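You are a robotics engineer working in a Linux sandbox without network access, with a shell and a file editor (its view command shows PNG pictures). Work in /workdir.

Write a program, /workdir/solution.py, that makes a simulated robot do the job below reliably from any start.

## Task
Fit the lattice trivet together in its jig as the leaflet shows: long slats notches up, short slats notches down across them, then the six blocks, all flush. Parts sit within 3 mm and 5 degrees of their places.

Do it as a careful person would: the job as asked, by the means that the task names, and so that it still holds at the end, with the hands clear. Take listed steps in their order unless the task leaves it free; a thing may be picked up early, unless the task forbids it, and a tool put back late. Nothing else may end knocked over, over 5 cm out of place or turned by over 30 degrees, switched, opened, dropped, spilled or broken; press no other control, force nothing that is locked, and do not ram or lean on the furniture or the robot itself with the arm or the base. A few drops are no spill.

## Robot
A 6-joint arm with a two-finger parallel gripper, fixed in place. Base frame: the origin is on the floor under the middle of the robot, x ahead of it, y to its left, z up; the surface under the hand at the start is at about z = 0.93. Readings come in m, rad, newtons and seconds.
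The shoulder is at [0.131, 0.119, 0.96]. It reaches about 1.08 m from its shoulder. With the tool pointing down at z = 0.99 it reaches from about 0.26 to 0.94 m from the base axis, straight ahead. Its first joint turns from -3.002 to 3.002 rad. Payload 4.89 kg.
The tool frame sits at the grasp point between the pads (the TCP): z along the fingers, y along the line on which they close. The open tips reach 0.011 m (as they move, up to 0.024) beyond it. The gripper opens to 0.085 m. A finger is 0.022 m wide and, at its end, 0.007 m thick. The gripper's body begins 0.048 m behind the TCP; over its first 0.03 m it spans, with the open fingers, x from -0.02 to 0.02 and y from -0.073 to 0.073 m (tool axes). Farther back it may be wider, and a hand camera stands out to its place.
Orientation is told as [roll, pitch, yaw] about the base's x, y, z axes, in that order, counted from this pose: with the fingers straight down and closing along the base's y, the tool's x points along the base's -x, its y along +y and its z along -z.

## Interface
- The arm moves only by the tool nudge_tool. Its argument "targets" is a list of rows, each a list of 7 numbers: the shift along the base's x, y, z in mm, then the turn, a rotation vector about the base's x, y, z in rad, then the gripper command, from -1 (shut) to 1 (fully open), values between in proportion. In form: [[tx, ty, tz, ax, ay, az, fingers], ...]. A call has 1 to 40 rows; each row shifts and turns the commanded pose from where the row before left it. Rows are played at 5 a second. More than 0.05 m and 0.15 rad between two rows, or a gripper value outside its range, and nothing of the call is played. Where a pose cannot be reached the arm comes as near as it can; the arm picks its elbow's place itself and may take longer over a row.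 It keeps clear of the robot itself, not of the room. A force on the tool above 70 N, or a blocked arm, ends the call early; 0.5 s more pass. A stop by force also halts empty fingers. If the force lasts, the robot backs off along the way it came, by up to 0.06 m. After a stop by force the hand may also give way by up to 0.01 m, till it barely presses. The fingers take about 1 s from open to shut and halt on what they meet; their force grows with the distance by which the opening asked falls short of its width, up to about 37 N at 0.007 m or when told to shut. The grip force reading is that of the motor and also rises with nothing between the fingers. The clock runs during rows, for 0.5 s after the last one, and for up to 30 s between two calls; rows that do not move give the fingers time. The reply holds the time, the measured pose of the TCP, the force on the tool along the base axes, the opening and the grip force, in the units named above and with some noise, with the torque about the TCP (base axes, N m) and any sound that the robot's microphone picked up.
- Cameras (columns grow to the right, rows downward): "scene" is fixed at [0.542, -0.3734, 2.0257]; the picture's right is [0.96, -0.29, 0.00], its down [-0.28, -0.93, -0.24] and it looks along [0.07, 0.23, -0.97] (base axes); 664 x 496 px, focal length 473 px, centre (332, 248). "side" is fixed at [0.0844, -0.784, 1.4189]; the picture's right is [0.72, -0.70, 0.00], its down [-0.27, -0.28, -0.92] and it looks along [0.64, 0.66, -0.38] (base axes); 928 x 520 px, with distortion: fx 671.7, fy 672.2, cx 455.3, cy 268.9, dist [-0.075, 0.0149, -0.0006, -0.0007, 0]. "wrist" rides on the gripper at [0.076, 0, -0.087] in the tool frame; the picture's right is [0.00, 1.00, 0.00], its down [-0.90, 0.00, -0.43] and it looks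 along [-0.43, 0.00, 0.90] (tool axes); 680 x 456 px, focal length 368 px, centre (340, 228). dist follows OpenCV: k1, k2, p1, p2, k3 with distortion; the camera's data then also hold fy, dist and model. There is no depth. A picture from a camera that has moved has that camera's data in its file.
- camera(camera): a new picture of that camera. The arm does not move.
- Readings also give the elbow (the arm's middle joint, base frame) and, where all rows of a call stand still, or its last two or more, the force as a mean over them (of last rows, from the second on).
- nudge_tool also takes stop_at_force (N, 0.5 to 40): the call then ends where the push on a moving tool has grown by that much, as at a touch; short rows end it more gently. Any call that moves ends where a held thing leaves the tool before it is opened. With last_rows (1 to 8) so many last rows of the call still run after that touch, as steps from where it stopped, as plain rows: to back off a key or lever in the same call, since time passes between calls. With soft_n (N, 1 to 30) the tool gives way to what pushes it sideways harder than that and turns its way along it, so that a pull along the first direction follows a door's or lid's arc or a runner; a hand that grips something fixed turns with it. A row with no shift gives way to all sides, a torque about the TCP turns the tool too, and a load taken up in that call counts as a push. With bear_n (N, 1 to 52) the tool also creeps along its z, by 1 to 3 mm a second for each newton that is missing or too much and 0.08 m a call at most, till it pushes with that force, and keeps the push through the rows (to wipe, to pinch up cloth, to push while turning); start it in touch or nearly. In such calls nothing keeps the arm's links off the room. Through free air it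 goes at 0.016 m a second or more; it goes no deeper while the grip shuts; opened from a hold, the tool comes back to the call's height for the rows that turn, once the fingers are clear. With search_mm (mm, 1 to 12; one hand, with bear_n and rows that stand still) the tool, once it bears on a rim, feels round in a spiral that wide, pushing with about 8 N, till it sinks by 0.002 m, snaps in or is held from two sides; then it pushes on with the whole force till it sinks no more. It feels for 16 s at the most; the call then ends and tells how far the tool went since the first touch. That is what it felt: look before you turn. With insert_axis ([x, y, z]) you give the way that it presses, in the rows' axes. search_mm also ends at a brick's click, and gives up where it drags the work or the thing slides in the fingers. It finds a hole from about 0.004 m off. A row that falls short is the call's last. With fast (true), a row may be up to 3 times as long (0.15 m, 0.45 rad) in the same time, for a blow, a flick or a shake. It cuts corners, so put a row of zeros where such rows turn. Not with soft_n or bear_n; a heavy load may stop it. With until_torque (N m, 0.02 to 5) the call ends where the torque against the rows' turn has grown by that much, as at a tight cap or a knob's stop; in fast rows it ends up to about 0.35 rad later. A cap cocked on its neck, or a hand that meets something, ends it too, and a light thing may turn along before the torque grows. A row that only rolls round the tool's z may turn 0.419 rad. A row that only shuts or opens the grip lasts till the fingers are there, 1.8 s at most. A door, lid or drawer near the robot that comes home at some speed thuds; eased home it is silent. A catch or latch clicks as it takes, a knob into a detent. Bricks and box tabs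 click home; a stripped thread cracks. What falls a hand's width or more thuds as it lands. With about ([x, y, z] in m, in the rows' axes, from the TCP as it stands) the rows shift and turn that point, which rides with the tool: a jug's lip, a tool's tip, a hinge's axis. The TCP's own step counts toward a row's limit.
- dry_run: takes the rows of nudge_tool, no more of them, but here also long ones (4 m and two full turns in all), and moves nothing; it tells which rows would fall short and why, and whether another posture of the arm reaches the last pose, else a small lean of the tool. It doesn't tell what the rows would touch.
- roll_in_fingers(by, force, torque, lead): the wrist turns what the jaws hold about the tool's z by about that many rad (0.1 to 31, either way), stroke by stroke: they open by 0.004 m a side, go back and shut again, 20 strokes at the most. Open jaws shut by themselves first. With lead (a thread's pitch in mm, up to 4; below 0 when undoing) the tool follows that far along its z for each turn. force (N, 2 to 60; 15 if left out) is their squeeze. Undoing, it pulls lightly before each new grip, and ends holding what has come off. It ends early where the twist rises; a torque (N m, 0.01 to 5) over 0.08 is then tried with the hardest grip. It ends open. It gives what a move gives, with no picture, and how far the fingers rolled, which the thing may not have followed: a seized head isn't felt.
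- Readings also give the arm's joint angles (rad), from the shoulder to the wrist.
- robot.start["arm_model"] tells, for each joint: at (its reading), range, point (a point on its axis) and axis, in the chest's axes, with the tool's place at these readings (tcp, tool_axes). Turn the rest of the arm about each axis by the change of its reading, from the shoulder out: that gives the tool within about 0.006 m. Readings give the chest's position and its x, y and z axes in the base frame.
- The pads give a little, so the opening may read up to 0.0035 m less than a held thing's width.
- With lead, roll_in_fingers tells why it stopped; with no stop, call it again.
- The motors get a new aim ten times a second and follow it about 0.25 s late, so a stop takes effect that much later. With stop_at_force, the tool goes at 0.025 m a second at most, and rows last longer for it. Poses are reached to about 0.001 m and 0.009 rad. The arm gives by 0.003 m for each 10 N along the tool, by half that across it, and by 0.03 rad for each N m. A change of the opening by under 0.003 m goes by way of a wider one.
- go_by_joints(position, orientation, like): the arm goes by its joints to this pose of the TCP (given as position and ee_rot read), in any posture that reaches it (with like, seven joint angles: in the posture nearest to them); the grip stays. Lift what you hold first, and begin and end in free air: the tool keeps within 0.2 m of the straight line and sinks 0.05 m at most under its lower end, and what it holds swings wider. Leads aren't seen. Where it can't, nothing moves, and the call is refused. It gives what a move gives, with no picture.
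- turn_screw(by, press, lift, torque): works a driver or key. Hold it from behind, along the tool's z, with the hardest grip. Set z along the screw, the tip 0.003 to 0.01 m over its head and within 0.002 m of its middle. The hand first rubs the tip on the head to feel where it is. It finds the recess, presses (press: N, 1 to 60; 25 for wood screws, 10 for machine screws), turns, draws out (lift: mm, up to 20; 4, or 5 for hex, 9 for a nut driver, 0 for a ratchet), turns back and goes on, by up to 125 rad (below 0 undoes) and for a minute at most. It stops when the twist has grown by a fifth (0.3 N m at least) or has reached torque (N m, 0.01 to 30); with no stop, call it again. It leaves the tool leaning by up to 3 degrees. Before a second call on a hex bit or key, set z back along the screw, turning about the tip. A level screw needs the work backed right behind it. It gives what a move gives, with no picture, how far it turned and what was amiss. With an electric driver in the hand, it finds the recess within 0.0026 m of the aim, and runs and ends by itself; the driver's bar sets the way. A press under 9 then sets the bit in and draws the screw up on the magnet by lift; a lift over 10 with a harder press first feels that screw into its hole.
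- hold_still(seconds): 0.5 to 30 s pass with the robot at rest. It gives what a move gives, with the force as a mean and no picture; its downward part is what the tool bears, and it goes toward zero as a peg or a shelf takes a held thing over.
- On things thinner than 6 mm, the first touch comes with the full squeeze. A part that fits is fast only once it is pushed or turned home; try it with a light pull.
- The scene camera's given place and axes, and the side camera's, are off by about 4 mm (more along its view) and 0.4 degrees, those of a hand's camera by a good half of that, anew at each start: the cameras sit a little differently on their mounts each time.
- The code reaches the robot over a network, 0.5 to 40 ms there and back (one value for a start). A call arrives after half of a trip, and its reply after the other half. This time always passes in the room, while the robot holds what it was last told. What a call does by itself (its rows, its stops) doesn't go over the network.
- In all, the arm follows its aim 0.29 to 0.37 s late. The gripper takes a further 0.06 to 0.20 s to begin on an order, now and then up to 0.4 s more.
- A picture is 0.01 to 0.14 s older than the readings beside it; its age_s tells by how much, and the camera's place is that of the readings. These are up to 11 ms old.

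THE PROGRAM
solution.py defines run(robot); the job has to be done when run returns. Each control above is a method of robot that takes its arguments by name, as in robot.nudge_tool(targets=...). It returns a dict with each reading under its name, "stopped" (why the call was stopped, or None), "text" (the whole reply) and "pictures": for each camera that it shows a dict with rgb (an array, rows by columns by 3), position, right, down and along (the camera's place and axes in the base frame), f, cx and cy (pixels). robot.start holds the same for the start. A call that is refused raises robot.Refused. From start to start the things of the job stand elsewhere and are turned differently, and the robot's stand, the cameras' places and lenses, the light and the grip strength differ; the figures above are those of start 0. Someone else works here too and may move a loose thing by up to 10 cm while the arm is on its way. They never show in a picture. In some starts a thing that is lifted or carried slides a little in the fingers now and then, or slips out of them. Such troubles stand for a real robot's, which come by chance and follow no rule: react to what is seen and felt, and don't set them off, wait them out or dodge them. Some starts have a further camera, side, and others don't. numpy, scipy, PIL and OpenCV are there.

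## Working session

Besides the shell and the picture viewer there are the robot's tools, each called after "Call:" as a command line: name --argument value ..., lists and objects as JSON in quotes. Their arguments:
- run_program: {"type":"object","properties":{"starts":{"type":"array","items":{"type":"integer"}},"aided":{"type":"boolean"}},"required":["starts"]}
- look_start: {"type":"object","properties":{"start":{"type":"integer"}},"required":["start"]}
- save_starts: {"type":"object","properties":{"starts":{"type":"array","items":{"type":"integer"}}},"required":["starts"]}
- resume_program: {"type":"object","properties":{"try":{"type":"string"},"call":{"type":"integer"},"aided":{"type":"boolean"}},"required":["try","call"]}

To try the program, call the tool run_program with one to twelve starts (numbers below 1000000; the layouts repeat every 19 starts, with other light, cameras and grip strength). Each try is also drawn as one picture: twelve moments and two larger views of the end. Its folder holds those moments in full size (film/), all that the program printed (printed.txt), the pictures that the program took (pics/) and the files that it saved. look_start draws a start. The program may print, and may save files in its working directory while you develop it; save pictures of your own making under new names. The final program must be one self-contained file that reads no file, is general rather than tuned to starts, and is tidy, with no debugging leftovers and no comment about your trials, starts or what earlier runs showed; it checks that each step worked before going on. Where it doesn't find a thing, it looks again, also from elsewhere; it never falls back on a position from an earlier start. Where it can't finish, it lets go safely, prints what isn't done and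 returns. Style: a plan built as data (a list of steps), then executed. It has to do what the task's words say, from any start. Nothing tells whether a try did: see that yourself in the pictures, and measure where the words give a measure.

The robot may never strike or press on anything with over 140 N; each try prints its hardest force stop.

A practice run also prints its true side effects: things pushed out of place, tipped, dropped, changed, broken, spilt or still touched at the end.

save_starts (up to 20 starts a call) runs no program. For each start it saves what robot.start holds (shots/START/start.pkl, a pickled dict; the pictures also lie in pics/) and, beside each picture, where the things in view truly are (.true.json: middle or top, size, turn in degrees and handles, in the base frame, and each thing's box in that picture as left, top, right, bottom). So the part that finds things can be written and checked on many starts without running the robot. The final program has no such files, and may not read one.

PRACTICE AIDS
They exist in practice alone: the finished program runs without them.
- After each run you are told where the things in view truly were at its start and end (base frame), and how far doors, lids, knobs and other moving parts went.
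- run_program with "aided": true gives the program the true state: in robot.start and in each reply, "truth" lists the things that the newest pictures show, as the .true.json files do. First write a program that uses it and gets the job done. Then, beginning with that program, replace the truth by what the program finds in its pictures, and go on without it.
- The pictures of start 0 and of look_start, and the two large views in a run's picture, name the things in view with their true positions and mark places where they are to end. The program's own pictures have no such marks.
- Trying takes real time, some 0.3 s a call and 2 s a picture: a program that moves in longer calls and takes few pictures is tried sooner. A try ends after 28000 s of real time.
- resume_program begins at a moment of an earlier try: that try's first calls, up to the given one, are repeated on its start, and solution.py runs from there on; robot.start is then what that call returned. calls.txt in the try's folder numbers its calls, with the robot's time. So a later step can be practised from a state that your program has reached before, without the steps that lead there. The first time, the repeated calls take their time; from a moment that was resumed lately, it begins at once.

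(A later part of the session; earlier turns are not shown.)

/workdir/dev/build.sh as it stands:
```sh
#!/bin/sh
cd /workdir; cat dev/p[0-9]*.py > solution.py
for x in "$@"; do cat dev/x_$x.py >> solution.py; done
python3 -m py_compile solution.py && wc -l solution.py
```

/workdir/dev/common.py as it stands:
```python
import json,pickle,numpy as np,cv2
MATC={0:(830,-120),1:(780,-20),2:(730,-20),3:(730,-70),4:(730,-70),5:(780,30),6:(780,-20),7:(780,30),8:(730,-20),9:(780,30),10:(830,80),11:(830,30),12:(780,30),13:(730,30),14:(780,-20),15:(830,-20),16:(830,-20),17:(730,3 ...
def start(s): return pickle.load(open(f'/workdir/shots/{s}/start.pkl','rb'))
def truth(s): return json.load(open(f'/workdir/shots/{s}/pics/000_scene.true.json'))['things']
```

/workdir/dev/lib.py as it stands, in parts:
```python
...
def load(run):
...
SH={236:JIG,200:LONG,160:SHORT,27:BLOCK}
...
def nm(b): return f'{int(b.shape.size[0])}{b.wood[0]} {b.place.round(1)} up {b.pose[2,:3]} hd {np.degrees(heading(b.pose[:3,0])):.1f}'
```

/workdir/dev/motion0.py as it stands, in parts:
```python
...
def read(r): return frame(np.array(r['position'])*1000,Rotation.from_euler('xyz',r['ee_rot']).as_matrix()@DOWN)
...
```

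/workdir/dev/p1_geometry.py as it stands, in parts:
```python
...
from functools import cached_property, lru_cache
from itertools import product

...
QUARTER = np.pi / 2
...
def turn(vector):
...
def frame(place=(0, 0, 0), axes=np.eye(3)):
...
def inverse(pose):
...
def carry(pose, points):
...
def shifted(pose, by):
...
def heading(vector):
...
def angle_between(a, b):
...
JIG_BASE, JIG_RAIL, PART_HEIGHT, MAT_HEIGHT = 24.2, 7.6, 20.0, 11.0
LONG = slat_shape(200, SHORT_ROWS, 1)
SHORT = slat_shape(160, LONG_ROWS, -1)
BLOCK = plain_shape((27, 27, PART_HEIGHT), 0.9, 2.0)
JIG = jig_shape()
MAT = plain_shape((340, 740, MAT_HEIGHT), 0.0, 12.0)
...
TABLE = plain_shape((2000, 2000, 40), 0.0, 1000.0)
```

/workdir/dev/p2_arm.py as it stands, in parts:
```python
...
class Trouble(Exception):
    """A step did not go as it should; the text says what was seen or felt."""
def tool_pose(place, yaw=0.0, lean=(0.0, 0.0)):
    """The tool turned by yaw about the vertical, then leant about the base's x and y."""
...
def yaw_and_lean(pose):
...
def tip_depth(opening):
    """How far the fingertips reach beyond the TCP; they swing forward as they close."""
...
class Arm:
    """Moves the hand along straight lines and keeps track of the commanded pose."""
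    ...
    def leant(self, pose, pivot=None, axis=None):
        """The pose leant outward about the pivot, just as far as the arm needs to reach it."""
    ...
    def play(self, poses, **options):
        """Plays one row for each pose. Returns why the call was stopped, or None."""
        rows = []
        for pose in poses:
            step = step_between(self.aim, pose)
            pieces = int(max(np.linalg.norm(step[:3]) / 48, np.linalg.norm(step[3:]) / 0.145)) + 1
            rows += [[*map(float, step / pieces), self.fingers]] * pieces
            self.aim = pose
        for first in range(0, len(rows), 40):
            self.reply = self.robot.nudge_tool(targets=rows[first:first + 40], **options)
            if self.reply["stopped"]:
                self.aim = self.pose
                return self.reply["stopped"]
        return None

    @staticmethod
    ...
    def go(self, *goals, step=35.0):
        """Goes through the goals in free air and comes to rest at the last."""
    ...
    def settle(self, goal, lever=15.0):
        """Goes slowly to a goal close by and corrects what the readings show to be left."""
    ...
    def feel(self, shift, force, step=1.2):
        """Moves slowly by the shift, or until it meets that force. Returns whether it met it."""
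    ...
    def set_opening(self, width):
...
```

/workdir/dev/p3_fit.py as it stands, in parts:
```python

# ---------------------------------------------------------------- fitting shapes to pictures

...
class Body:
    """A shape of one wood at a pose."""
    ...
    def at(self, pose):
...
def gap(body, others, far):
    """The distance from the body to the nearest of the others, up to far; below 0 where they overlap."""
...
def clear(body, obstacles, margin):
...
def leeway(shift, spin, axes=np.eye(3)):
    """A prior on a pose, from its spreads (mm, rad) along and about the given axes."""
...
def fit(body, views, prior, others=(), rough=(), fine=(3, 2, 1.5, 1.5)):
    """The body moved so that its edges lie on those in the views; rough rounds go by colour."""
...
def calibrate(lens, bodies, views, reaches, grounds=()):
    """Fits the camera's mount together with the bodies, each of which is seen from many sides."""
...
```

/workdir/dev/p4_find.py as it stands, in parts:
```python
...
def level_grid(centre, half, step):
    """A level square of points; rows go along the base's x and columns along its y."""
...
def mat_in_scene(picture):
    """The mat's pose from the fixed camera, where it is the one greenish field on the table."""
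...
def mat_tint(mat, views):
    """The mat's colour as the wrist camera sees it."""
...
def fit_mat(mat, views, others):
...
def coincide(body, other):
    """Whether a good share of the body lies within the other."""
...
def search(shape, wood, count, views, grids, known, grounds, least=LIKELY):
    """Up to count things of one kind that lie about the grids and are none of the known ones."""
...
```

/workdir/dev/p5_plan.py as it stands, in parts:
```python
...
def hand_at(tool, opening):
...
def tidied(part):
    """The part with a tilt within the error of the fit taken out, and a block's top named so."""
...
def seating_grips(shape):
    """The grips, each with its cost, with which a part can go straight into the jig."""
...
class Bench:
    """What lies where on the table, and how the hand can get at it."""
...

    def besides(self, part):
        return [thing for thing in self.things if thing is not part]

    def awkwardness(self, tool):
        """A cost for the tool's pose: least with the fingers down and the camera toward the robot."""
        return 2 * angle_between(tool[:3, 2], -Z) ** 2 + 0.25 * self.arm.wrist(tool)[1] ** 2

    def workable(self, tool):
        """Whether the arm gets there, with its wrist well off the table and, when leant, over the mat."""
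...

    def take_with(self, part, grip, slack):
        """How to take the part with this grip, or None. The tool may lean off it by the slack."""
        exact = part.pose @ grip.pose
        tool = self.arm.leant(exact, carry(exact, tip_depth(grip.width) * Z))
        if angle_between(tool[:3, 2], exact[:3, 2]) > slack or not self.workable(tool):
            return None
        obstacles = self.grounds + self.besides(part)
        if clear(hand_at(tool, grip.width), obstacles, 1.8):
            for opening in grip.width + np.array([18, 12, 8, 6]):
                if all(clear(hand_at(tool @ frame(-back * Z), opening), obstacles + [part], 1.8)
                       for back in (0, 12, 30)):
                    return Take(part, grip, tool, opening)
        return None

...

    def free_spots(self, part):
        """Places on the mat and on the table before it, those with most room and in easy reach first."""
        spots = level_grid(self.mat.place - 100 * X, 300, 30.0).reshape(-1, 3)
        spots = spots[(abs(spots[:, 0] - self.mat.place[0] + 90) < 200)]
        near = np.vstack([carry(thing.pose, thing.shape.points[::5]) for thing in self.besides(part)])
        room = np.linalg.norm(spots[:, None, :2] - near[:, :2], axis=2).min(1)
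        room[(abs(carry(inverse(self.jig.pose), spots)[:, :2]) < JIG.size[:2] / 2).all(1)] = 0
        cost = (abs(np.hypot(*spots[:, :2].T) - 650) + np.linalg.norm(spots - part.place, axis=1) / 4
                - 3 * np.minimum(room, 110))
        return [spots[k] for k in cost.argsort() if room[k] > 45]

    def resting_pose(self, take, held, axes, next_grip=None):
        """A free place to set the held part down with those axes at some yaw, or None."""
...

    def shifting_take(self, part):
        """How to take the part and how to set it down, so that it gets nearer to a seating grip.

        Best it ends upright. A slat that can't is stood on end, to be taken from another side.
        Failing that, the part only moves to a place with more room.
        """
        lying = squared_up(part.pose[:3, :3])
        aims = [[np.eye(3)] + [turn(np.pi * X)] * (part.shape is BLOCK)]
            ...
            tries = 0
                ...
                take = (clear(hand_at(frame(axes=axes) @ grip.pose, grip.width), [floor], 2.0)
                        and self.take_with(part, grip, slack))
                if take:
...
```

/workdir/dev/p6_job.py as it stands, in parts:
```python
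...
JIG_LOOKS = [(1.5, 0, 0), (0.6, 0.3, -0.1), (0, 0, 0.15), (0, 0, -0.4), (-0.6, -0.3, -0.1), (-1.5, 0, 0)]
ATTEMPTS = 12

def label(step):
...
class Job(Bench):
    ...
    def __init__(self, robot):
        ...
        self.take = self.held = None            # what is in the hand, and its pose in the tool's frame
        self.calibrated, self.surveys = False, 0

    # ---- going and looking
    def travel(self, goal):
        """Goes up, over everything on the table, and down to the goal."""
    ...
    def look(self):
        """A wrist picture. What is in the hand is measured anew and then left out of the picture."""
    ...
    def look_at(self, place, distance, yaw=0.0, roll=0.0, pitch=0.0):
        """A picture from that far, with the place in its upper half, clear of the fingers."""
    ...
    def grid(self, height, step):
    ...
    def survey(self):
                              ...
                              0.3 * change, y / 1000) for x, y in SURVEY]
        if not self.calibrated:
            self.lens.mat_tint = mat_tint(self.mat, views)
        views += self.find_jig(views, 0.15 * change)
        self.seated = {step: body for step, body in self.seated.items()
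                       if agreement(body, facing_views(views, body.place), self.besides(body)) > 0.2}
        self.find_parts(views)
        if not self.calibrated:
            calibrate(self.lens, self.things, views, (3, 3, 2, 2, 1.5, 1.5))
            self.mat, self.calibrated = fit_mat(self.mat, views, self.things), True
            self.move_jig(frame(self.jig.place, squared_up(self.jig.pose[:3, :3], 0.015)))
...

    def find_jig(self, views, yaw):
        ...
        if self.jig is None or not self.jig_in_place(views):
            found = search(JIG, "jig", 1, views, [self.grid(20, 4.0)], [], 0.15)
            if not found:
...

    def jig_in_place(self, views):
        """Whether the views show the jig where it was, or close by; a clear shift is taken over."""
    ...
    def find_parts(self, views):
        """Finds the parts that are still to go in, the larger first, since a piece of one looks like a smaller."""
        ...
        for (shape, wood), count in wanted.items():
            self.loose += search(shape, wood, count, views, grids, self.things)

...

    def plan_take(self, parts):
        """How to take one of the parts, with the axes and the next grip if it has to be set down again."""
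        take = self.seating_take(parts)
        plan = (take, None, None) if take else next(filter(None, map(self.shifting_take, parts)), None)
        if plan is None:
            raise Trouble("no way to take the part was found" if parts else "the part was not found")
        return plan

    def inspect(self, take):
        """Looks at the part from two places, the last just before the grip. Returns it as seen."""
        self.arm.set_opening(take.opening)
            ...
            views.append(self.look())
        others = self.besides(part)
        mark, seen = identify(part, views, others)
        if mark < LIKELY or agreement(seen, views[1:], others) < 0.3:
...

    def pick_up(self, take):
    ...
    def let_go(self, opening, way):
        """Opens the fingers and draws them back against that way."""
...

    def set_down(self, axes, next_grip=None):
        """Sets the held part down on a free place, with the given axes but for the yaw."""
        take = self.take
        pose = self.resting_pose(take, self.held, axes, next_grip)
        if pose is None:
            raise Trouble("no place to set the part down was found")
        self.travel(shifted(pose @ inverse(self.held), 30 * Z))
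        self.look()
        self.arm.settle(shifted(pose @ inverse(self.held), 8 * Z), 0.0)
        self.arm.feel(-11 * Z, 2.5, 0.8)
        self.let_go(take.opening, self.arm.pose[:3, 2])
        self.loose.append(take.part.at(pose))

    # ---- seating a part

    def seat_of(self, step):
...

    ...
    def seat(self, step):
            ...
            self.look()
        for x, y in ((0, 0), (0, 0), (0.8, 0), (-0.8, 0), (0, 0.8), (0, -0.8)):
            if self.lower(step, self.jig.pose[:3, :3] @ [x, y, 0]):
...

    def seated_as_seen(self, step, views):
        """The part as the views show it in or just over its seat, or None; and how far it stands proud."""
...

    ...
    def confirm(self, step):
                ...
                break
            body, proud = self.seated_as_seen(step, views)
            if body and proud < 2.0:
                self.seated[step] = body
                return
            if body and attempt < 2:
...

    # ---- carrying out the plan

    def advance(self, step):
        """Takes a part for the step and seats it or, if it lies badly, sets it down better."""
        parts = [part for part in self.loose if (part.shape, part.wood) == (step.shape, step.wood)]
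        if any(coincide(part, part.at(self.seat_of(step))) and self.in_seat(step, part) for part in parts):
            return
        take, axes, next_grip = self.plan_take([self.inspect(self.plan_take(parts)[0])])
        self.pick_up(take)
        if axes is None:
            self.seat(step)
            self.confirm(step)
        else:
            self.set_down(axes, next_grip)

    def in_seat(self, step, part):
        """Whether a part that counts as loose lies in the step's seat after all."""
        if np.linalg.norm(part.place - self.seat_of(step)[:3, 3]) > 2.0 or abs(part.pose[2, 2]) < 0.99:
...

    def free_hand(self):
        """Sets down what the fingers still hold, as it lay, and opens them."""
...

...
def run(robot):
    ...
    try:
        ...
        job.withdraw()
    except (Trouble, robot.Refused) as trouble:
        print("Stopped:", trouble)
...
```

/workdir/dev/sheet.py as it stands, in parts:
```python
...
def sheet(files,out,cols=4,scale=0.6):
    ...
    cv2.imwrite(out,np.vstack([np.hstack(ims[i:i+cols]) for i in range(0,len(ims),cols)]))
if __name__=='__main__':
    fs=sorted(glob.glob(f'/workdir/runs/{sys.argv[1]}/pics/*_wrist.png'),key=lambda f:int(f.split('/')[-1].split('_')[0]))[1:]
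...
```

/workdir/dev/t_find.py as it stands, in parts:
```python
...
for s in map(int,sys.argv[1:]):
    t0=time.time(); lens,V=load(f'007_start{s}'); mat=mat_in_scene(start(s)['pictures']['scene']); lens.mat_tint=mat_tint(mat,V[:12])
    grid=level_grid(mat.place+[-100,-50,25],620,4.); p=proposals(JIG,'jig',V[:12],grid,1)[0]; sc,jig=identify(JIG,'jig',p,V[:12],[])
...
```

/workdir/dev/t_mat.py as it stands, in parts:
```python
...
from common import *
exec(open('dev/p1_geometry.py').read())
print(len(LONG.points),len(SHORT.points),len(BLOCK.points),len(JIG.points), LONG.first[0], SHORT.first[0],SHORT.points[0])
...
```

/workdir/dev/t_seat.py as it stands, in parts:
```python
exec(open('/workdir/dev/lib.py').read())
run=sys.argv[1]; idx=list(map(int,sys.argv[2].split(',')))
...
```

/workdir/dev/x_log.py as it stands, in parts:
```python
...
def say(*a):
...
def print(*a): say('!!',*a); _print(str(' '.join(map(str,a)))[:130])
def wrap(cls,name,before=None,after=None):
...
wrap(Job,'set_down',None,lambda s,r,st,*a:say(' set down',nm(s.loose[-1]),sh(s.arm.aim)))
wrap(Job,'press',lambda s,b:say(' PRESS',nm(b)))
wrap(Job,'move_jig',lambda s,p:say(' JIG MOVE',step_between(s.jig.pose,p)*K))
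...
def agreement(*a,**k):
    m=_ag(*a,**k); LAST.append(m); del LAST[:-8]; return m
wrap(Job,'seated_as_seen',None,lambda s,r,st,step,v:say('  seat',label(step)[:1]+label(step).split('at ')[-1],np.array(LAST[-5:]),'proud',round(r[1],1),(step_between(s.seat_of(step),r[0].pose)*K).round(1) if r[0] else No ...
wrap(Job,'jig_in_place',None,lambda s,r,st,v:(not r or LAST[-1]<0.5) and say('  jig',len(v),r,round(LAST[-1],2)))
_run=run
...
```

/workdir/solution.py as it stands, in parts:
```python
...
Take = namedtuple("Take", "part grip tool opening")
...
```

```bash
cd /workdir && python3 - <<'EOF'
def sub(f,a,b,n=1):
    s=open(f).read(); assert s.count(a)>=1,(f,a); open(f,'w').write(s.replace(a,b) if n==0 else s.replace(a,b,n))
def between(f,a,b,new):
    s=open(f).read(); i=s.index(a); j=s.index(b,i); open(f,'w').write(s[:i]+new+s[j:])
p2,p3,p4,p5,p6=[f'dev/{x}.py' for x in ('p2_arm','p3_fit','p4_find','p5_plan','p6_job')]
sub(p2,'''            self.reply = self.robot.nudge_tool(targets=rows[first:first + 40], **options)
''','''            try:
                self.reply = self.robot.nudge_tool(targets=rows[first:first + 40], **options)
            except self.robot.Refused as refusal:
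                self.aim = self.pose
                raise Trouble(f"a move was refused: {refusal}")
''')
sub(p5,'''    def besides(self, part):
        return [thing for thing in self.things if thing is not part]
''','''    def besides(self, part):
        return [thing for thing in self.things if thing is not part]

    def around(self, part):
        return self.grounds + self.besides(part)
''')
between(p5,'    def take_with(','    def free_spots(','''    def take_with(self, part, grip, slack, margin):
        """How to take the part with this grip, or None. The tool may lean off it by the slack."""
        exact = part.pose @ grip.pose
        tool = self.arm.leant(exact, carry(exact, tip_depth(grip.width) * Z))
        if (angle_between(tool[:3, 2], exact[:3, 2]) > slack or not self.workable(tool)
                or not clear(hand_at(tool, grip.width), self.around(part), margin)):
            return None
        rooms = {opening: min(gap(hand_at(tool @ frame(-back * Z), opening), self.around(None), 6.0)
                              for back in (0, 12, 30))
                 for opening in grip.width + np.array([18, 12, 8, 6])}
        opening = max(rooms, key=rooms.get)
        return Take(part, grip, tool, opening) if rooms[opening] >= margin else None

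    def seating_take(self, parts, margin):
        """The easiest way to take one of the parts so that it can go straight into the jig."""
        options = [(cost + self.awkwardness(part.pose @ grip.pose), part, grip)
                   for part in parts if part.pose[2, 2] > 0.8 for cost, grip in seating_grips(part.shape)]
        options.sort(key=lambda option: option[0])
        return next(filter(None, (self.take_with(part, grip, 0.09, margin) for _, part, grip in options)), None)

''')
sub(p5,"def shifting_take(self, part):","def shifting_take(self, part, margin):")
sub(p5,"self.take_with(part, grip, slack))","self.take_with(part, grip, slack, margin))")
s=open(p5).read()
s+='''
    def plan_take(self, parts):
        """How to take one of the parts, with the axes and the next grip if it has to be set down again."""
        plans = chain(((self.seating_take(parts, margin), None, None) for margin in (3.5, 1.8)),
                      (self.shifting_take(part, margin) for margin in (1.8, 0.6) for part in parts))
        plan = next((plan for plan in plans if plan and plan[0]), None)
        if plan is None:
            raise Trouble("no way to take the part was found" if parts else "the part was not found")
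        return plan
'''
open(p5,'w').write(s)
sub('dev/p1_geometry.py','from itertools import product','from itertools import chain, product')
between(p6,'    def plan_take(','    def inspect(','')
sub(p6,'''        self.find_parts(views)
        if not self.calibrated:
            calibrate(self.lens, self.things, views, (3, 3, 2, 2, 1.5, 1.5))
''','''        if not self.calibrated:
            self.mat = fit_mat(self.mat, views, self.things)
        self.find_parts(views)
        if not self.calibrated:
            calibrate(self.lens, self.things, views, (3, 3, 2, 2, 1.5, 1.5), self.grounds)
''')
sub(p6,"[self.grid(20, 4.0)], [], 0.15)","[self.grid(20, 4.0)], [], [], 0.15)")
sub(p6,"search(shape, wood, count, views, grids, self.things)","search(shape, wood, count, views, grids, self.things, self.grounds)")
sub(p6,"        others = self.besides(part)\n        mark, seen","        others = self.around(part)\n        mark, seen")
between(p6,'    def set_down(','    # ---- seating a part','''    def set_down(self, axes, next_grip=None):
        """Sets the held part down with the given axes but for the yaw; lacking a place, back as it lay."""
        take, pose = self.take, self.resting_pose(self.take, self.held, axes, next_grip)
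        pose = take.part.pose if pose is None else pose
        self.travel(shifted(pose @ inverse(self.held), 40 * Z))
        self.look()
        tool = pose @ inverse(self.held)
        self.arm.settle(shifted(tool, 28 * Z), 0.0)
        self.loose.append(take.part.at(pose))
        if self.arm.feel(-22 * Z, 4.0, 3.0):
            raise Trouble("the part met something on its way down")
        self.arm.feel((tool[2, 3] - 3 - self.arm.pose[2, 3]) * Z, 2.5, 0.8)
        self.let_go(take.opening, self.arm.pose[:3, 2])

''')
between(p6,'    def seated_as_seen(','    # ---- carrying out the plan','''    def height_seen(self, step, views):
        """How far the views show the part to stand proud of its seat; None if they don't show it there."""
        seat = Body(step.shape, step.wood, self.seat_of(step))
        others = [self.jig] + [body for other, body in self.seated.items() if other != step]
        best = (0.0, seat)
        for height, pitch in ((0, 0), (4, 0.035), (4, -0.035), (5, 0), (10, 0)):
            guess = seat.at(seat.pose @ frame(height * Z, turn(pitch * Y)))
            body = fit(guess, views, leeway([1, 1, 5], 0.04), others, fine=(4, 3, 2, 1.5, 1.5))
            best = max(best, (agreement(body, views, others) - 0.03 * (height > 0), body), key=lambda pair: pair[0])
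        mark, body = best
        off = body.corners - seat.corners
        return off[:, 2].max() if mark > 0.35 and abs(off[:, :2]).max() < 2.8 else None

    def height_felt(self, step, force):
        """Presses the part home with the shut fingers. Returns how far off flush they came to rest."""
        seat, reach, heights = self.seat_of(step), max(0.0, step.shape.size[0] / 2 - 40), []
        yaw = (heading(seat[:3, 0]) + QUARTER) % np.pi - QUARTER
        self.arm.set_opening(0)
        for x in sorted({-reach, reach}):
            spot = carry(seat, np.array([x, 0, PART_HEIGHT / 2]))
            tool = self.arm.leant(tool_pose(spot + tip_depth(0) * Z, yaw), spot)
            self.travel(shifted(tool, 20 * Z))
            self.arm.settle(shifted(tool, 14 * Z), 0.0)
            self.arm.feel((tool[2, 3] - 5 - self.arm.pose[2, 3]) * Z, force, 2.0)
            heights.append(self.arm.pose[2, 3] - tool[2, 3])
            self.arm.go(shifted(self.arm.aim, 20 * Z), step=8.0)
        return max(heights, key=abs)

    def confirm(self, step):
        """Whether the part is seen in its seat and, pressed home, is felt to be flush."""
        self.seated.pop(step, None)
        body = Body(step.shape, step.wood, self.seat_of(step))
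        for side, force in ((0.8, 8.0), (0.5, 20.0)):
            side *= np.sign(yaw_and_lean(self.arm.aim)[0] - heading(body.place) + 1e-6)
            views = [self.look_at(body.place, 235, heading(body.place) + yaw) for yaw in (side, -side)]
            if not self.jig_in_place(views):
                raise Trouble("the jig is no longer where it was seen")
            if self.height_seen(step, views) is not None and abs(self.height_felt(step, force)) < 2.2:
                self.seated[step] = body = body.at(self.seat_of(step))
                self.loose = [part for part in self.loose if not coincide(part, body)]
                return True
        return False

''')
between(p6,'    def advance(','    def free_hand(','''    def advance(self, step):
        """Takes a part for the step and seats it or, if it lies badly, sets it down better."""
        if step in self.begun and self.confirm(step):
            return
        self.begun.discard(step)
        parts = [part for part in self.loose if (part.shape, part.wood) == (step.shape, step.wood)]
        take, axes, next_grip = self.plan_take([self.inspect(self.plan_take(parts)[0])])
        self.pick_up(take)
        if axes is not None:
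            return self.set_down(axes, next_grip)
        self.seat(step)
        if not self.confirm(step):
            raise Trouble("the part is not flush in its seat")

''')
sub(p6,'''        for x, y in ((0, 0), (0, 0), (0.8, 0)''','''        self.begun.add(step)
        for x, y in ((0, 0), (0, 0), (0.8, 0)''')
sub(p6,'''        self.calibrated, self.surveys = False, 0
''','''        self.begun = set()                      # steps whose part may have got into its seat
        self.calibrated, self.surveys = False, 0
''')
sub(p6,'''            body, proud = self.seated_as_seen(step, views)
            if body is None or proud > 2.0:
                self.confirm(step)
''','''            height = self.height_seen(step, views)
            if (height is None or height > 2.0) and not self.confirm(step):
                raise Trouble(f"the {label(step)} is no longer flush in its seat")
''')
sub(p6,"ATTEMPTS = 12","ATTEMPTS = 16")
sub(p6,"except (Trouble, robot.Refused) as trouble:","except (Trouble, robot.Refused) as trouble:")
x='dev/x_log.py'
sub(x,"wrap(Job,'press',lambda s,b:say(' PRESS',nm(b)))","wrap(Job,'height_felt',None,lambda s,r,st,step,f:say('  felt',round(r,1)))")
between(x,"wrap(Job,'seated_as_seen'","wrap(Job,'jig_in_place'","wrap(Job,'height_seen',None,lambda s,r,st,step,v:say('  seat',label(step)[:1]+label(step).split('at ')[-1],np.array(LAST[-5:]),'proud',r and round(r,1)))\n")
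EOF
cat > dev/t_plan.py <<'EOF'
exec(open('/workdir/dev/lib.py').read())
from common import start
import pickle,os
class R: pass
def world(s):
    f=f'/tmp/world{s}.pkl'
    if not os.path.exists(f):
        lens,V=load(f'007_start{s}'); mat=mat_in_scene(start(s)['pictures']['scene']); lens.mat_tint=mat_tint(mat,V[:12])
        jig=search(JIG,'jig',1,V[:12],[level_grid(mat.place+[-100,-50,25],620,4.)],[],[],0.15)
        jig=jig[0]; calibrate(lens,[jig],V[:18],[8,6,4,3,2,1.5]); mat=fit_mat(mat,V[:12],[jig]); B=[jig]
        G=[mat,Body(TABLE,'table',mat.pose@frame(-(MAT_HEIGHT+40)/2*Z))]
        for shape,wood,n in ((LONG,'walnut',2),(LONG,'maple',2),(SHORT,'walnut',2),(SHORT,'maple',3),(BLOCK,'padauk',4),(BLOCK,'walnut',2)):
            B+=search(shape,wood,n,V[:18],[level_grid(mat.place+[-100,-50,11],620,3.)],B,G)
        pickle.dump((mat.pose,[(int(b.shape.size[0]),b.wood,b.pose) for b in B]),open(f,'wb'))
    m,B=pickle.load(open(f,'rb')); B=[Body(SH[a],w,p) for a,w,p in B]
    r=R(); r.start=start(s); bench=Bench(Arm(r)); bench.mat=Body(MAT,'mat',m); bench.jig=B[0]; bench.loose=[tidied(b) for b in B[1:]]
    return bench
def show(t): 
    y,l=yaw_and_lean(t); return f'{t[:3,3].astype(int)} yaw {np.degrees(y):.0f} lean {np.degrees(l).astype(int)}'
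def trial(b,part):
    i=b.loose.index(part); first=True
    for k in range(5):
        t0=time.time()
        try: t,axes,second=b.plan_take([part])
        except Trouble: print(nm(part),'   NO WAY',round(time.time()-t0,1)); break
        if axes is None:
            if t.opening-t.grip.width<18: print(nm(part),'tight',t.opening,t.grip.pose[:3,3])
            break
        if first: print(nm(part)); first=False
        p=b.resting_pose(t,inverse(t.grip.pose),axes,second)
        print('    take',show(t.tool),'w',t.grip.width,t.opening,t.grip.pose[:3,3].round(),'-> up',p[2,:3],show(p@t.grip.pose),round(time.time()-t0,1))
        part=b.loose[i]=tidied(part.at(p))
if __name__=='__main__':
  for s in map(int,sys.argv[1:]):
    t0=time.time(); b=world(s); print('==',s,len(b.loose),round(time.time()-t0,1))
    for part in list(b.loose): trial(b,part)
EOF
rm -f /tmp/world*.pkl; (python3 dev/t_plan.py 18 2 0 3 > /tmp/a.txt 2>&1 & python3 dev/t_plan.py 11 14 1 8 > /tmp/b.txt 2>&1; wait); cat /tmp/a.txt /tmp/b.txt
```

```text
== 18 15 11.0
160w [ 869.1 -402.2  936.5] up [-0.  1. -0.] hd -0.7
    take [ 869 -386  963] yaw -91 lean [-44   0] w 27.0 33.0 [  0.  27. -15.] -> up [-0.  1. -0.] [ 588 -278  964] yaw -46 lean [-32 -31] 1.8
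    take [ 653 -236  958] yaw 44 lean [-26  26] w 20.0 38.0 [76. 21.  0.] -> up [1. 0. 0.] [ 588 -241 1087] yaw -60 lean [-45 -26] 0.2
    take [ 583 -269 1029] yaw 30 lean [ 22 -38] w 12.0 30.0 [19.  0. 19.] -> up [0. 0. 1.] [ 617 -294  959] yaw -15 lean [11 43] 0.1
160m [ 986.8 -284.2  951.1] up [0. 0. 1.] hd 170.2
    take [ 943 -276  971] yaw -10 lean [-1 -9] w 12.0 30.0 [43.  0. 20.] -> up [0. 0. 1.] [ 562 -178  961] yaw -30 lean [-3 -6] 0.3
== 2 15 11.2
160m [ 756.8 -446.1  935. ] up [ 0. -1.  0.] hd 146.9
    take [ 756 -446  958] yaw -33 lean [0 0] w 20.0 38.0 [  0. -23.   0.] -> up [ 0. -1.  0.] [ 599 -260  969] yaw -93 lean [0 0] 0.5
    take [ 603 -182  969] yaw -93 lean [-37   2] w 20.0 38.0 [ 77. -22.   0.] -> up [1. 0. 0.] [ 610 -240 1097] yaw 60 lean [-45  26] 0.1
    take [ 615 -269 1039] yaw -30 lean [22 38] w 12.0 30.0 [19.  0. 19.] -> up [0. 0. 1.] [ 599 -211  969] yaw -90 lean [-45   0] 0.1
27p [793.5  94.3 950.2] up [ 0. -0.  1.] hd 27.2 tight 39.0 [ 0.    0.   23.84]
== 0 15 12.2
160m [ 838.8 -549.5  939.6] up [-0.   -0.05  1.  ] hd 40.0
    take [ 819 -559  959] yaw 40 lean [-8 -9] w 12.0 24.0 [-20.   0.  20.] -> up [ 0. -0.  1.] [ 536 -404  960] yaw -50 lean [0 0] 2.6
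27p [ 906.  -399.4  949.8] up [-0. -0.  1.] hd 98.2
    take [ 900 -400  968] yaw 8 lean [  2 -14] w 27.0 45.0 [ 0.  5. 19.] -> up [0. 0. 1.] [ 544 -117  959] yaw -30 lean [ -7 -12] 0.2
27p [632.9 -54.8 943.4] up [-0.  1. -0.] hd 86.5
    take [614 -53 961] yaw -4 lean [ -2 -44] w 27.0 35.0 [  0.  18. -18.] -> up [ 0.  0. -1.] [566  55 958] yaw -15 lean [11 43] 0.1
27p [649.6 -10.6 946.3] up [ 0.36 -0.3   0.88] hd 42.2 tight 39.0 [ 0.    0.   23.84]
== 3 15 13.0
27p [ 739.7 -471.1  939.1] up [-0. -0.  1.] hd 157.7 tight 35.0 [ 0.    0.   23.84]
== 11 15 12.3
160w [ 640.3 -233.   934.4] up [-0. -1. -0.] hd 91.5
    take [ 658 -232  958] yaw 2 lean [-1 44] w 27.0 33.0 [  0. -24. -18.] -> up [-0. -1. -0.] [ 627 -209  960] yaw 2 lean [-1 44] 2.9
    take [ 607 -134  957] yaw -88 lean [-37  -1] w 20.0 38.0 [ 76. -21.   0.] -> up [1. 0. 0.] [ 619 -192 1086] yaw 60 lean [-45  26] 0.1
    take [ 625 -219 1029] yaw -30 lean [22 38] w 12.0 30.0 [19.  0. 19.] -> up [0. 0. 1.] [ 569 -253  959] yaw -60 lean [-38 -22] 0.2
27p [625.3 -76.5 939.7] up [-0.  0.  1.] hd 46.9 tight 39.0 [ 0.    0.   23.84]
27w [637.4 262.6 942.3] up [0. 1. 0.] hd 66.0
    take [620 270 960] yaw -24 lean [-18 -41] w 27.0 39.0 [  0.  18. -18.] -> up [ 0.  0. -1.] [567 329 958] yaw -0 lean [ 0 44] 0.2
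== 14 15 13.9
200m [808.2 370.3 935.2] up [ 0. -1. -0.] hd 4.1
    take [848 373 961] yaw 4 lean [0 0] w 20.0 26.0 [ 40. -26.   0.] -> up [ 0. -1. -0.] [546 315 962] yaw 64 lean [0 0] 1.0
    take [486 233 960] yaw -26 lean [-19 -40] w 27.0 33.0 [-60. -24.  18.] -> up [0. 0. 1.] [553 219 958] yaw -0 lean [ 0 45] 0.1
27p [ 707.9 -402.2  945.5] up [ 0.35 -0.29  0.89] hd 136.5
    take [ 704 -407  964] yaw -49 lean [15 -8] w 27.0 39.0 [ 5.  0. 19.] -> up [0. 0. 1.] [ 555 -256  959] yaw -45 lean [-10 -10] 0.2
27w [575.7 102.6 939.5] up [-0. -0.  1.] hd 81.3 tight 39.0 [ 0.    0.   23.84]
== 1 15 12.7
27p [588.9 108.5 942.6] up [0. 1. 0.] hd 82.8
    take [588 108 965] yaw 83 lean [0 0] w 20.0 38.0 [-0. 23.  0.] -> up [0. 1. 0.] [559 279 967] yaw 23 lean [0 0] 0.4
    take [566 263 958] yaw -67 lean [48 20] w 27.0 45.0 [ 0. 14. 18.] -> up [0. 0. 1.] [545 276 959] yaw 15 lean [  9 -36] 0.1
27p [599.  152.1 945.6] up [ 0.3  -0.32  0.9 ] hd 48.3 tight 39.0 [ 0.    0.   23.84]
== 8 15 13.0
27p [550.4  70.8 946.9] up [ 0.33 -0.35  0.88] hd 45.6 tight 35.0 [ 0.    0.   23.84]
```

```bash
cd /workdir && dev/build.sh log
```

```text
1341 solution.py
```

Call:
run_program --starts '[18,2,14]'

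```text
start 18: the program ran to its end; ended at 1803 s after 953 calls; force stops 0; side effects: none; picture: runs/010_start18/film.png
truly, at the start (base frame, m): trivet jig middle [0.88, -0.02, 0.957], turned -90.0 degrees; long walnut slat middle [0.89, 0.145, 0.951], turned 0.0 degrees; long maple slat middle [0.89, 0.19, 0.951], turned 0.0 degrees; long maple slat middle [0.791, 0.366, 0.949], turned 122.0 degrees; long walnut slat middle [0.89, 0.235, 0.951], turned 0.0 degrees; short walnut slat middle [0.663, -0.147, 0.94], turned 117.0 degrees; short maple slat middle [0.857, -0.228, 0.951], turned -170.0 degrees; short maple slat middle [0.987, -0.284, 0.951], turned 170.0 degrees; short maple slat middle [0.842, -0.181, 0.951], turned -179.0 degrees; short walnut slat middle [0.869, -0.403, 0.936], turned 179.0 degrees; padauk inlay block middle [0.696, 0.12, 0.946], turned -59.0 degrees; padauk inlay block middle [0.679, 0.235, 0.94], turned -168.0 degrees; padauk inlay block middle [0.754, 0.025, 0.951], turned 176.0 degrees; padauk inlay block middle [0.793, -0.325, 0.951], turned 135.0 degrees; walnut inlay block middle [0.662, -0.01, 0.94], turned 16.0 degrees; walnut inlay block middle [0.738, -0.367, 0.951], turned -76.0 degrees
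truly, at the end (base frame, m): trivet jig middle [0.88, -0.02, 0.957], turned -90.0 degrees; long walnut slat middle [0.82, -0.02, 0.975], turned -90.0 degrees; long maple slat middle [0.9, -0.02, 0.975], turned -90.0 degrees; long maple slat middle [0.86, -0.02, 0.975], turned 90.0 degrees; long walnut slat middle [0.94, -0.02, 0.975], turned -90.0 degrees; short walnut slat middle [0.88, -0.1, 0.975], turned -180.0 degrees; short maple slat middle [0.88, 0.021, 0.975], turned -180.0 degrees; short maple slat middle [0.879, -0.02, 0.975], turned -180.0 degrees; short maple slat middle [0.88, -0.06, 0.975], turned -180.0 degrees; short walnut slat middle [0.88, 0.06, 0.975], turned -180.0 degrees; padauk inlay block middle [0.839, 0.04, 0.975], turned -90.0 degrees; padauk inlay block middle [0.919, 0.04, 0.975], turned -180.0 degrees; padauk inlay block middle [0.92, -0.08, 0.975], turned -180.0 degrees; padauk inlay block middle [0.84, -0.079, 0.975], turned -180.0 degrees; walnut inlay block middle [0.879, -0.04, 0.975], turned 0.0 degrees; walnut inlay block middle [0.88, 0.001, 0.975], turned 0.0 degrees
walnut long slat at (0, -60): the part is no longer where it was seen
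maple long slat at (0, -20): the jig is no longer where it was seen
padauk block at (-60, -40): the arm was stopped on its way: stopped in row 9: the held thing left the tool; the commanded pose is 
The trivet is complete.

start 2: the program ran to its end; ended at 1908 s after 1004 calls; force stops 0; side effects: none; picture: runs/010_start2/film.png
truly, at the start (base frame, m): trivet jig middle [0.761, -0.046, 0.957], turned 2.0 degrees; long walnut slat middle [0.74, 0.145, 0.951], turned 0.0 degrees; long maple slat middle [0.74, 0.19, 0.951], turned 0.0 degrees; long maple slat middle [0.627, 0.334, 0.951], turned -176.0 degrees; long walnut slat middle [0.74, 0.235, 0.951], turned 0.0 degrees; short walnut slat middle [0.75, -0.225, 0.951], turned 0.0 degrees; short maple slat middle [0.501, -0.211, 0.94], turned 83.0 degrees; short maple slat middle [0.757, -0.446, 0.936], turned 147.0 degrees; short maple slat middle [0.774, -0.275, 0.951], turned 9.0 degrees; short walnut slat middle [0.718, -0.343, 0.951], turned -19.0 degrees; padauk inlay block middle [0.793, 0.094, 0.951], turned -153.0 degrees; padauk inlay block middle [0.57, 0.028, 0.951], turned 11.0 degrees; padauk inlay block middle [0.54, -0.326, 0.94], turned -29.0 degrees; padauk inlay block middle [0.522, -0.086, 0.94], turned -170.0 degrees; walnut inlay block middle [0.562, 0.114, 0.951], turned -154.0 degrees; walnut inlay block middle [0.644, 0.091, 0.951], turned 74.0 degrees
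truly, at the end (base frame, m): trivet jig middle [0.761, -0.046, 0.957], turned 2.0 degrees; long walnut slat middle [0.763, -0.106, 0.975], turned 2.0 degrees; long maple slat middle [0.761, -0.066, 0.975], turned 2.0 degrees; long maple slat middle [0.76, -0.026, 0.975], turned -178.0 degrees; long walnut slat middle [0.759, 0.014, 0.975], turned 2.0 degrees; short walnut slat middle [0.841, -0.043, 0.975], turned -88.0 degrees; short maple slat middle [0.801, -0.045, 0.975], turned 92.0 degrees; short maple slat middle [0.76, -0.046, 0.975], turned 92.0 degrees; short maple slat middle [0.72, -0.047, 0.975], turned -88.0 degrees; short walnut slat middle [0.681, -0.049, 0.975], turned -88.0 degrees; padauk inlay block middle [0.699, -0.007, 0.975], turned -178.0 degrees; padauk inlay block middle [0.702, -0.088, 0.975], turned 2.0 degrees; padauk inlay block middle [0.819, -0.004, 0.975], turned 2.0 degrees; padauk inlay block middle [0.822, -0.084, 0.975], turned -178.0 degrees; walnut inlay block middle [0.78, -0.045, 0.975], turned -178.0 degrees; walnut inlay block middle [0.741, -0.046, 0.975], turned 91.0 degrees
walnut short slat at (80, 0): the jig is no longer where it was seen
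walnut short slat at (80, 0): the jig is no longer where it was seen
walnut short slat at (80, 0): the jig is no longer where it was seen
maple short slat at (0, 0): the part is no longer where it was seen
padauk block at (60, 40): the arm was stopped on its way: stopped in row 8: the held thing left the tool; the commanded pose is no
The trivet is complete.

start 14: the program ran to its end; ended at 1529 s after 782 calls; force stops 0; side effects: none; picture: runs/010_start14/film.png
truly, at the start (base frame, m): trivet jig middle [0.78, -0.02, 0.957], turned -90.0 degrees; long walnut slat middle [0.79, 0.145, 0.951], turned 0.0 degrees; long maple slat middle [0.79, 0.19, 0.951], turned 0.0 degrees; long maple slat middle [0.808, 0.37, 0.936], turned -176.0 degrees; long walnut slat middle [0.79, 0.235, 0.951], turned 0.0 degrees; short walnut slat middle [0.8, -0.225, 0.951], turned 0.0 degrees; short maple slat middle [0.8, -0.18, 0.951], turned 0.0 degrees; short maple slat middle [0.8, -0.27, 0.951], turned 0.0 degrees; short maple slat middle [0.775, -0.451, 0.946], turned -113.0 degrees; short walnut slat middle [0.854, -0.376, 0.951], turned 94.0 degrees; padauk inlay block middle [0.632, 0.048, 0.951], turned -88.0 degrees; padauk inlay block middle [0.584, 0.159, 0.94], turned 127.0 degrees; padauk inlay block middle [0.576, -0.098, 0.94], turned 80.0 degrees; padauk inlay block middle [0.708, -0.402, 0.947], turned 42.0 degrees; walnut inlay block middle [0.576, 0.103, 0.94], turned 172.0 degrees; walnut inlay block middle [0.633, -0.378, 0.951], turned 7.0 degrees
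truly, at the end (base frame, m): trivet jig middle [0.78, -0.02, 0.957], turned -90.0 degrees; long walnut slat middle [0.84, -0.021, 0.975], turned -90.0 degrees; long maple slat middle [0.8, -0.02, 0.975], turned -90.0 degrees; long maple slat middle [0.76, -0.02, 0.975], turned 90.0 degrees; long walnut slat middle [0.72, -0.02, 0.975], turned -90.0 degrees; short walnut slat middle [0.78, -0.1, 0.975], turned 0.0 degrees; short maple slat middle [0.78, -0.061, 0.975], turned 0.0 degrees; short maple slat middle [0.78, 0.019, 0.975], turned 0.0 degrees; short maple slat middle [0.78, -0.021, 0.975], turned 0.0 degrees; short walnut slat middle [0.78, 0.06, 0.975], turned 180.0 degrees; padauk inlay block middle [0.82, -0.08, 0.975], turned -89.0 degrees; padauk inlay block middle [0.821, 0.039, 0.975], turned 90.0 degrees; padauk inlay block middle [0.74, -0.08, 0.975], turned 90.0 degrees; padauk inlay block middle [0.74, 0.04, 0.975], turned 89.0 degrees; walnut inlay block middle [0.78, -0.041, 0.975], turned 180.0 degrees; walnut inlay block middle [0.78, -0.001, 0.975], turned 91.0 degrees
walnut long slat at (0, 60): the fingers closed to 0 mm instead of 12 mm
maple long slat at (0, 20): the fingers closed to 0 mm instead of 20 mm
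The trivet is complete.
```

```bash
cd /workdir; for s in 18 2 14; do echo "#### $s"; grep -B4 -A2 "^!!" runs/010_start$s/dev.txt | cut -c1-175; grep "felt" runs/010_start$s/dev.txt | awk '{printf "%s ",$2}'; echo; tail -1 runs/010_start$s/dev.txt; grep -c RETRY runs/010_start$s/dev.txt; done
```

```text
#### 18
 JIG MOVE [0. 0. 0. 0. 0. 0.]
 JIG MOVE [ 0.    0.    0.   -0.05 -0.04  0.  ]
survey 18 jig 236j [880.  -19.8 964.5] up [0. 0. 1.] 90.04 loose 15 seated 0 mount [-0.13  1.3   1.56 -0.17  0.12  0.08]
== walnut long slat at (0, -60) t 55 pic 18
!! walnut long slat at (0, -60): the part is no longer where it was seen
survey 38 jig 236j [880.  -19.8 964.5] up [0. 0. 1.] 90.04 loose 15 seated 0 mount [-0.13  1.3   1.56 -0.17  0.12  0.08]
== walnut long slat at (0, -60) t 134 pic 38
--
 take [870 190 972] yaw 0 lean [0 0] w 12.0 30.0 grip [-20.   0.  21.]
  held 50 0.65 [-0.07  0.15  0.3  -0.73] 11.9
  feel 4.0 ok [-0.11 -0.05  9.85 -0.08] -> [ 0.69  0.05 -0.07 -0.16 -0.33 -0.08]
  jig 2 False 0.4
!! maple long slat at (0, -20): the jig is no longer where it was seen
survey 71 jig 236j [880.  -19.8 964.5] up [0. 0. 1.] 90.04 loose 12 seated 2 mount [-0.13  1.3   1.56 -0.17  0.12  0.08]
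== maple long slat at (0, -20) t 416 pic 71
--
  held 121 0.87 [ 0.08 -0.03 -0.15  0.52] 26.7
  held 122 0.87 [ 0.03  0.01 -0.09  1.01] 26.7
  held 123 0.86 [-0.04 -0.01  0.04 -0.07] 26.7
  held 124 0.86 [ 0.04  0.04 -0.09  0.24] 26.7
!! padauk block at (-60, -40): the arm was stopped on its way: stopped in row 9: the held thing left the tool; the commanded pose is now the measured one
survey 143 jig 236j [880.  -19.8 964.5] up [0. 0. 1.] 90.04 loose 6 seated 9 mount [-0.13  1.3   1.56 -0.17  0.12  0.08]
== padauk block at (-60, -40) t 1298 pic 143
--
  seat w(-20, 0) [0.76 0.68 0.74 0.75 0.24] proud 1.8
  seat w(20, 0) [0.71 0.72 0.64 0.71 0.27] proud 2.4
  seat w(20, 0) [0.68 0.68 0.67 0.67 0.66] proud 3.5
  felt 0.3
!! The trivet is complete.
real 1797 pics 198
0.4 0.3 -0.1 0.3 0.1 0.1 0.2 0.2 0.4 0.2 0.2 0.1 0.3 0.1 0.1 0.3 
real 1797 pics 198
0
#### 2
  feel 4.0 ok [-0.34 -0.34 22.16 -0.11] -> [ 1.27 -0.1  13.36 -0.25  0.21 -0.11]
  feel 4.0 STOP [-0.16  0.11 12.37 -0.16] -> [-0.47 -0.28  7.57  0.1  -0.19 -0.16] [0.0, 0.0, 0.2] [-0.02, 0.02, 0.03]
  feel 8.0 ok [-0.47 -0.28  7.57 -0.16] -> [-1.08 -0.56  0.37  0.1  -0.19 -0.05]
  jig 2 False 0.37
!! walnut short slat at (80, 0): the jig is no longer where it was seen
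survey 70 jig 236j [761.  -45.9 964.3] up [-0.  0.  1.] 2.04 loose 9 seated 5 mount [ 2.16 -2.34 -0.66 -0.21  0.14  0.07]
== walnut short slat at (80, 0) t 620 pic 70
  jig 2 False 0.38
!! walnut short slat at (80, 0): the jig is no longer where it was seen
survey 90 jig 236j [761.  -45.9 964.3] up [-0.  0.  1.] 2.04 loose 9 seated 5 mount [ 2.16 -2.34 -0.66 -0.21  0.14  0.07]
== walnut short slat at (80, 0) t 701 pic 90
  jig 2 False 0.37
!! walnut short slat at (80, 0): the jig is no longer where it was seen
survey 110 jig 236j [761.  -45.9 964.3] up [-0.  0.  1.] 2.04 loose 9 seated 5 mount [ 2.16 -2.34 -0.66 -0.21  0.14  0.07]
== walnut short slat at (80, 0) t 780 pic 110
--
  held 128 0.85 [ 0.2  -0.09 -0.23 -0.42] 20.0
  touch 2.5 [ 643 -248  965] yaw -33 lean [0 0] [0.1, -0.8, -0.3] stopped in row 13: the force on the tool changed by as much 
 set down 160m [ 659.5 -259.8  946.7] up [ 0. -1.  0.] [ 643 -248 1007] yaw -33 lean [0 0]
== maple short slat at (0, 0) t 1064 pic 129
!! maple short slat at (0, 0): the part is no longer where it was seen
survey 149 jig 236j [761.  -45.9 964.3] up [-0.  0.  1.] 2.04 loose 7 seated 8 mount [ 2.16 -2.34 -0.66 -0.21  0.14  0.07]
== maple short slat at (0, 0) t 1128 pic 149
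--
  felt 0.3
== padauk block at (60, 40) t 1531 pic 175
 seen 27p [ 540.1 -326.2  938.1] up [-0. -0.  1.] moved [ 0.3 -0.5 -1.8]
 take [ 540 -326  966] yaw -29 lean [0 0] w 27.0 45.0 grip [ 0.  0. 28.]
!! padauk block at (60, 40): the arm was stopped on its way: stopped in row 8: the held thing left the tool; the commanded pose is now the measured one
survey 195 jig 236j [761.  -45.9 964.3] up [-0.  0.  1.] 2.04 loose 3 seated 12 mount [ 2.16 -2.34 -0.66 -0.21  0.14  0.07]
== padauk block at (60, 40) t 1612 pic 195
--
  seat w(20, 0) [0.63 0.62 0.63 0.63 0.2 ] proud 2.0
  seat w(20, 0) [0.69 0.66 0.71 0.7  0.69] proud 2.9
  touch 8.0 [ 782  -44 1009] yaw 2 lean [0 0] [0.5, -0.2, 1.4] stopped in row 12: the force on the tool changed by as much 
  felt 0.3
!! The trivet is complete.
real 1874 pics 222
0.4 0.3 0.6 0.4 0.5 0.5 0.4 0.4 0.5 0.6 0.4 0.3 0.2 0.4 0.3 0.1 0.4 0.4 0.3 
real 1874 pics 222
2
#### 14
  felt -0.3
== walnut long slat at (0, 60) t 147 pic 23
 seen 200w [790.5 235.  950.3] up [0. 0. 1.] moved [ 0.2  0.1 -0.8]
 take [770 235 972] yaw -0 lean [0 0] w 12.0 30.0 grip [-20.   0.  21.]
!! walnut long slat at (0, 60): the fingers closed to 0 mm instead of 12 mm
survey 43 jig 236j [780.2 -20.2 964.8] up [0. 0. 1.] 90.03 loose 14 seated 1 mount [ 0.26  0.71 -0.87 -0.31 -0.07 -0.19]
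== walnut long slat at (0, 60) t 232 pic 43
--
  felt -0.3
== maple long slat at (0, 20) t 393 pic 53
 seen 200m [808.  370.3 935.8] up [ 0. -1.  0.] moved [-0.2  0.   0.2]
 take [848 373 962] yaw 4 lean [0 0] w 20.0 26.0 grip [ 40. -26.   0.]
!! maple long slat at (0, 20): the fingers closed to 0 mm instead of 20 mm
survey 73 jig 236j [780.2 -20.2 964.8] up [0. 0. 1.] 90.03 loose 12 seated 3 mount [ 0.26  0.71 -0.87 -0.31 -0.07 -0.19]
== maple long slat at (0, 20) t 478 pic 73
--
  seat p(60, -40) [0.89 0.74 0.78 0.79 0.16] proud 0.7
  seat p(60, 40) [0.83 0.83 0.78 0.8  0.36] proud 1.2
  seat w(-20, 0) [0.83 0.76 0.82 0.84 0.35] proud 1.7
  seat w(20, 0) [0.84 0.83 0.85 0.85 0.37] proud 1.7
!! The trivet is complete.
real 1489 pics 146
-0.3 -0.2 -0.3 -0.2 -0.4 -0.3 -0.2 -0.2 -0.2 -0.2 -0.4 -0.3 -0.1 -0.2 -0.4 
real 1489 pics 146
0
```

```bash
cd /workdir && sed -n 8,45p runs/010_start14/dev.txt | cut -c1-170; python3 - <<'EOF'
exec(open('/workdir/dev/lib.py').read())
log=json.load(open('runs/010_start14/log.json'))
for i in (23,43,53,73):
    print(i,[ (a,w[0],np.array(p)[:3,3].round(0).tolist(),round(np.degrees(heading(np.array(p)[:3,0])))) for a,w,p in log[i]['things'] if a==200])
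EOF
```

```text
  feel 4.0 ok [-0.02  0.09  9.94 -0.14] -> [ 0.62 -0.03  0.39 -0.15 -0.41 -0.19]
  seat w(0, -60) [0.71 0.71 0.71 0.72 0.26] proud -0.6
  touch 8.0 [ 840   39 1009] yaw -90 lean [0 0] [-0.9, -0.1, 1.2] stopped in row 12: the force on the tool changed by as much 
  felt -0.3
== walnut long slat at (0, 60) t 147 pic 23
 seen 200w [790.5 235.  950.3] up [0. 0. 1.] moved [ 0.2  0.1 -0.8]
 take [770 235 972] yaw -0 lean [0 0] w 12.0 30.0 grip [-20.   0.  21.]
!! walnut long slat at (0, 60): the fingers closed to 0 mm instead of 12 mm
survey 43 jig 236j [780.2 -20.2 964.8] up [0. 0. 1.] 90.03 loose 14 seated 1 mount [ 0.26  0.71 -0.87 -0.31 -0.07 -0.19]
== walnut long slat at (0, 60) t 232 pic 43
 seen 200w [768.4 328.7 950.5] up [-0. -0.  1.] moved [-0.1 -0.1 -0.4]
 take [748 329 972] yaw -1 lean [0 0] w 12.0 30.0 grip [-20.   0.  21.]
  held 45 0.82 [ 0.04  0.19 -0.22 -0.79] 11.9
  feel 4.0 ok [ 0.53 -0.12  9.52  0.02] -> [-0.25 -0.12  1.24 -0.28 -0.04  0.02]
  seat w(0, 60) [0.65 0.4  0.64 0.64 0.3 ] proud 0.2
  touch 8.0 [ 721  -81 1009] yaw -90 lean [0 0] [0.6, 0.1, 0.7] stopped in row 11: the force on the tool changed by as much 
  touch 8.0 [ 720   40 1009] yaw -90 lean [0 0] [-0.2, 0.3, -0.1] stopped in row 11: the force on the tool changed by as much 
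  felt -0.2
== maple long slat at (0, -20) t 315 pic 48
 seen 200m [790.1 189.9 951. ] up [-0.  0.  1.] moved [-0.1 -0.1  0.7]
 take [770 190 972] yaw 0 lean [0 0] w 12.0 30.0 grip [-20.   0.  21.]
  held 50 0.74 [-0.09  0.08  0.51 -0.95] 11.9
  feel 4.0 ok [ 0.56 -0.05  9.86  0.16] -> [ 0.18 -0.54  1.18  0.18 -0.03 -0.07]
  seat m(0, -20) [0.63 0.63 0.63 0.63 0.28] proud -0.1
  touch 8.0 [ 801   40 1009] yaw -90 lean [0 0] [-0.9, 0.0, 0.6] stopped in row 12: the force on the tool changed by as much 
  felt -0.3
== maple long slat at (0, 20) t 393 pic 53
 seen 200m [808.  370.3 935.8] up [ 0. -1.  0.] moved [-0.2  0.   0.2]
 take [848 373 962] yaw 4 lean [0 0] w 20.0 26.0 grip [ 40. -26.   0.]
!! maple long slat at (0, 20): the fingers closed to 0 mm instead of 20 mm
survey 73 jig 236j [780.2 -20.2 964.8] up [0. 0. 1.] 90.03 loose 12 seated 3 mount [ 0.26  0.71 -0.87 -0.31 -0.07 -0.19]
== maple long slat at (0, 20) t 478 pic 73
 seen 200m [806.7 381.6 935.6] up [-0. -1.  0.] moved [ 0.2  0.3 -0.4]
 take [807 382 956] yaw 6 lean [0 0] w 20.0 28.0 grip [ -0. -20.   0.]
  held 75 0.6 [-0.14  0.08  0.03 -0.43] 19.8
 set down 200m [529.8 279.8 938. ] up [-0. -1.  0.] [530 283 997] yaw 67 lean [-1  0]
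== maple long slat at (0, 20) t 537 pic 76
 seen 200m [529.9 278.6 935.7] up [ 0. -1.  0.] moved [ 0.1 -1.2 -2.3]
23 [(200, 'w', [840.0, -20.0, 975.0], 90), (200, 'w', [790.0, 235.0, 951.0], 0), (200, 'm', [808.0, 370.0, 936.0], 4), (200, 'm', [790.0, 190.0, 951.0], 0)]
43 [(200, 'w', [840.0, -20.0, 975.0], 90), (200, 'w', [768.0, 329.0, 951.0], 0), (200, 'm', [808.0, 370.0, 936.0], 4), (200, 'm', [790.0, 190.0, 950.0], 0)]
53 [(200, 'w', [840.0, -20.0, 975.0], 90), (200, 'w', [720.0, -20.0, 975.0], 90), (200, 'm', [800.0, -20.0, 975.0], 90), (200, 'm', [808.0, 370.0, 936.0], 4)]
73 [(200, 'w', [840.0, -20.0, 975.0], 90), (200, 'w', [720.0, -20.0, 975.0], 90), (200, 'm', [800.0, -20.0, 975.0], 90), (200, 'm', [807.0, 381.0, 936.0], 6)]
```

```bash
cd /workdir && python3 - <<'EOF'
import sys; sys.path.insert(0,'dev')
from sheet import *
fs=sorted(glob.glob('runs/010_start14/pics/*_wrist.png'),key=lambda f:int(f.split('/')[-1].split('_')[0]))[1:]
sheet([fs[i] for i in (23,24,43,44,53,54,73,74,75)],'view/a.png',3,0.65)
EOF
```

```text
(no output)
```

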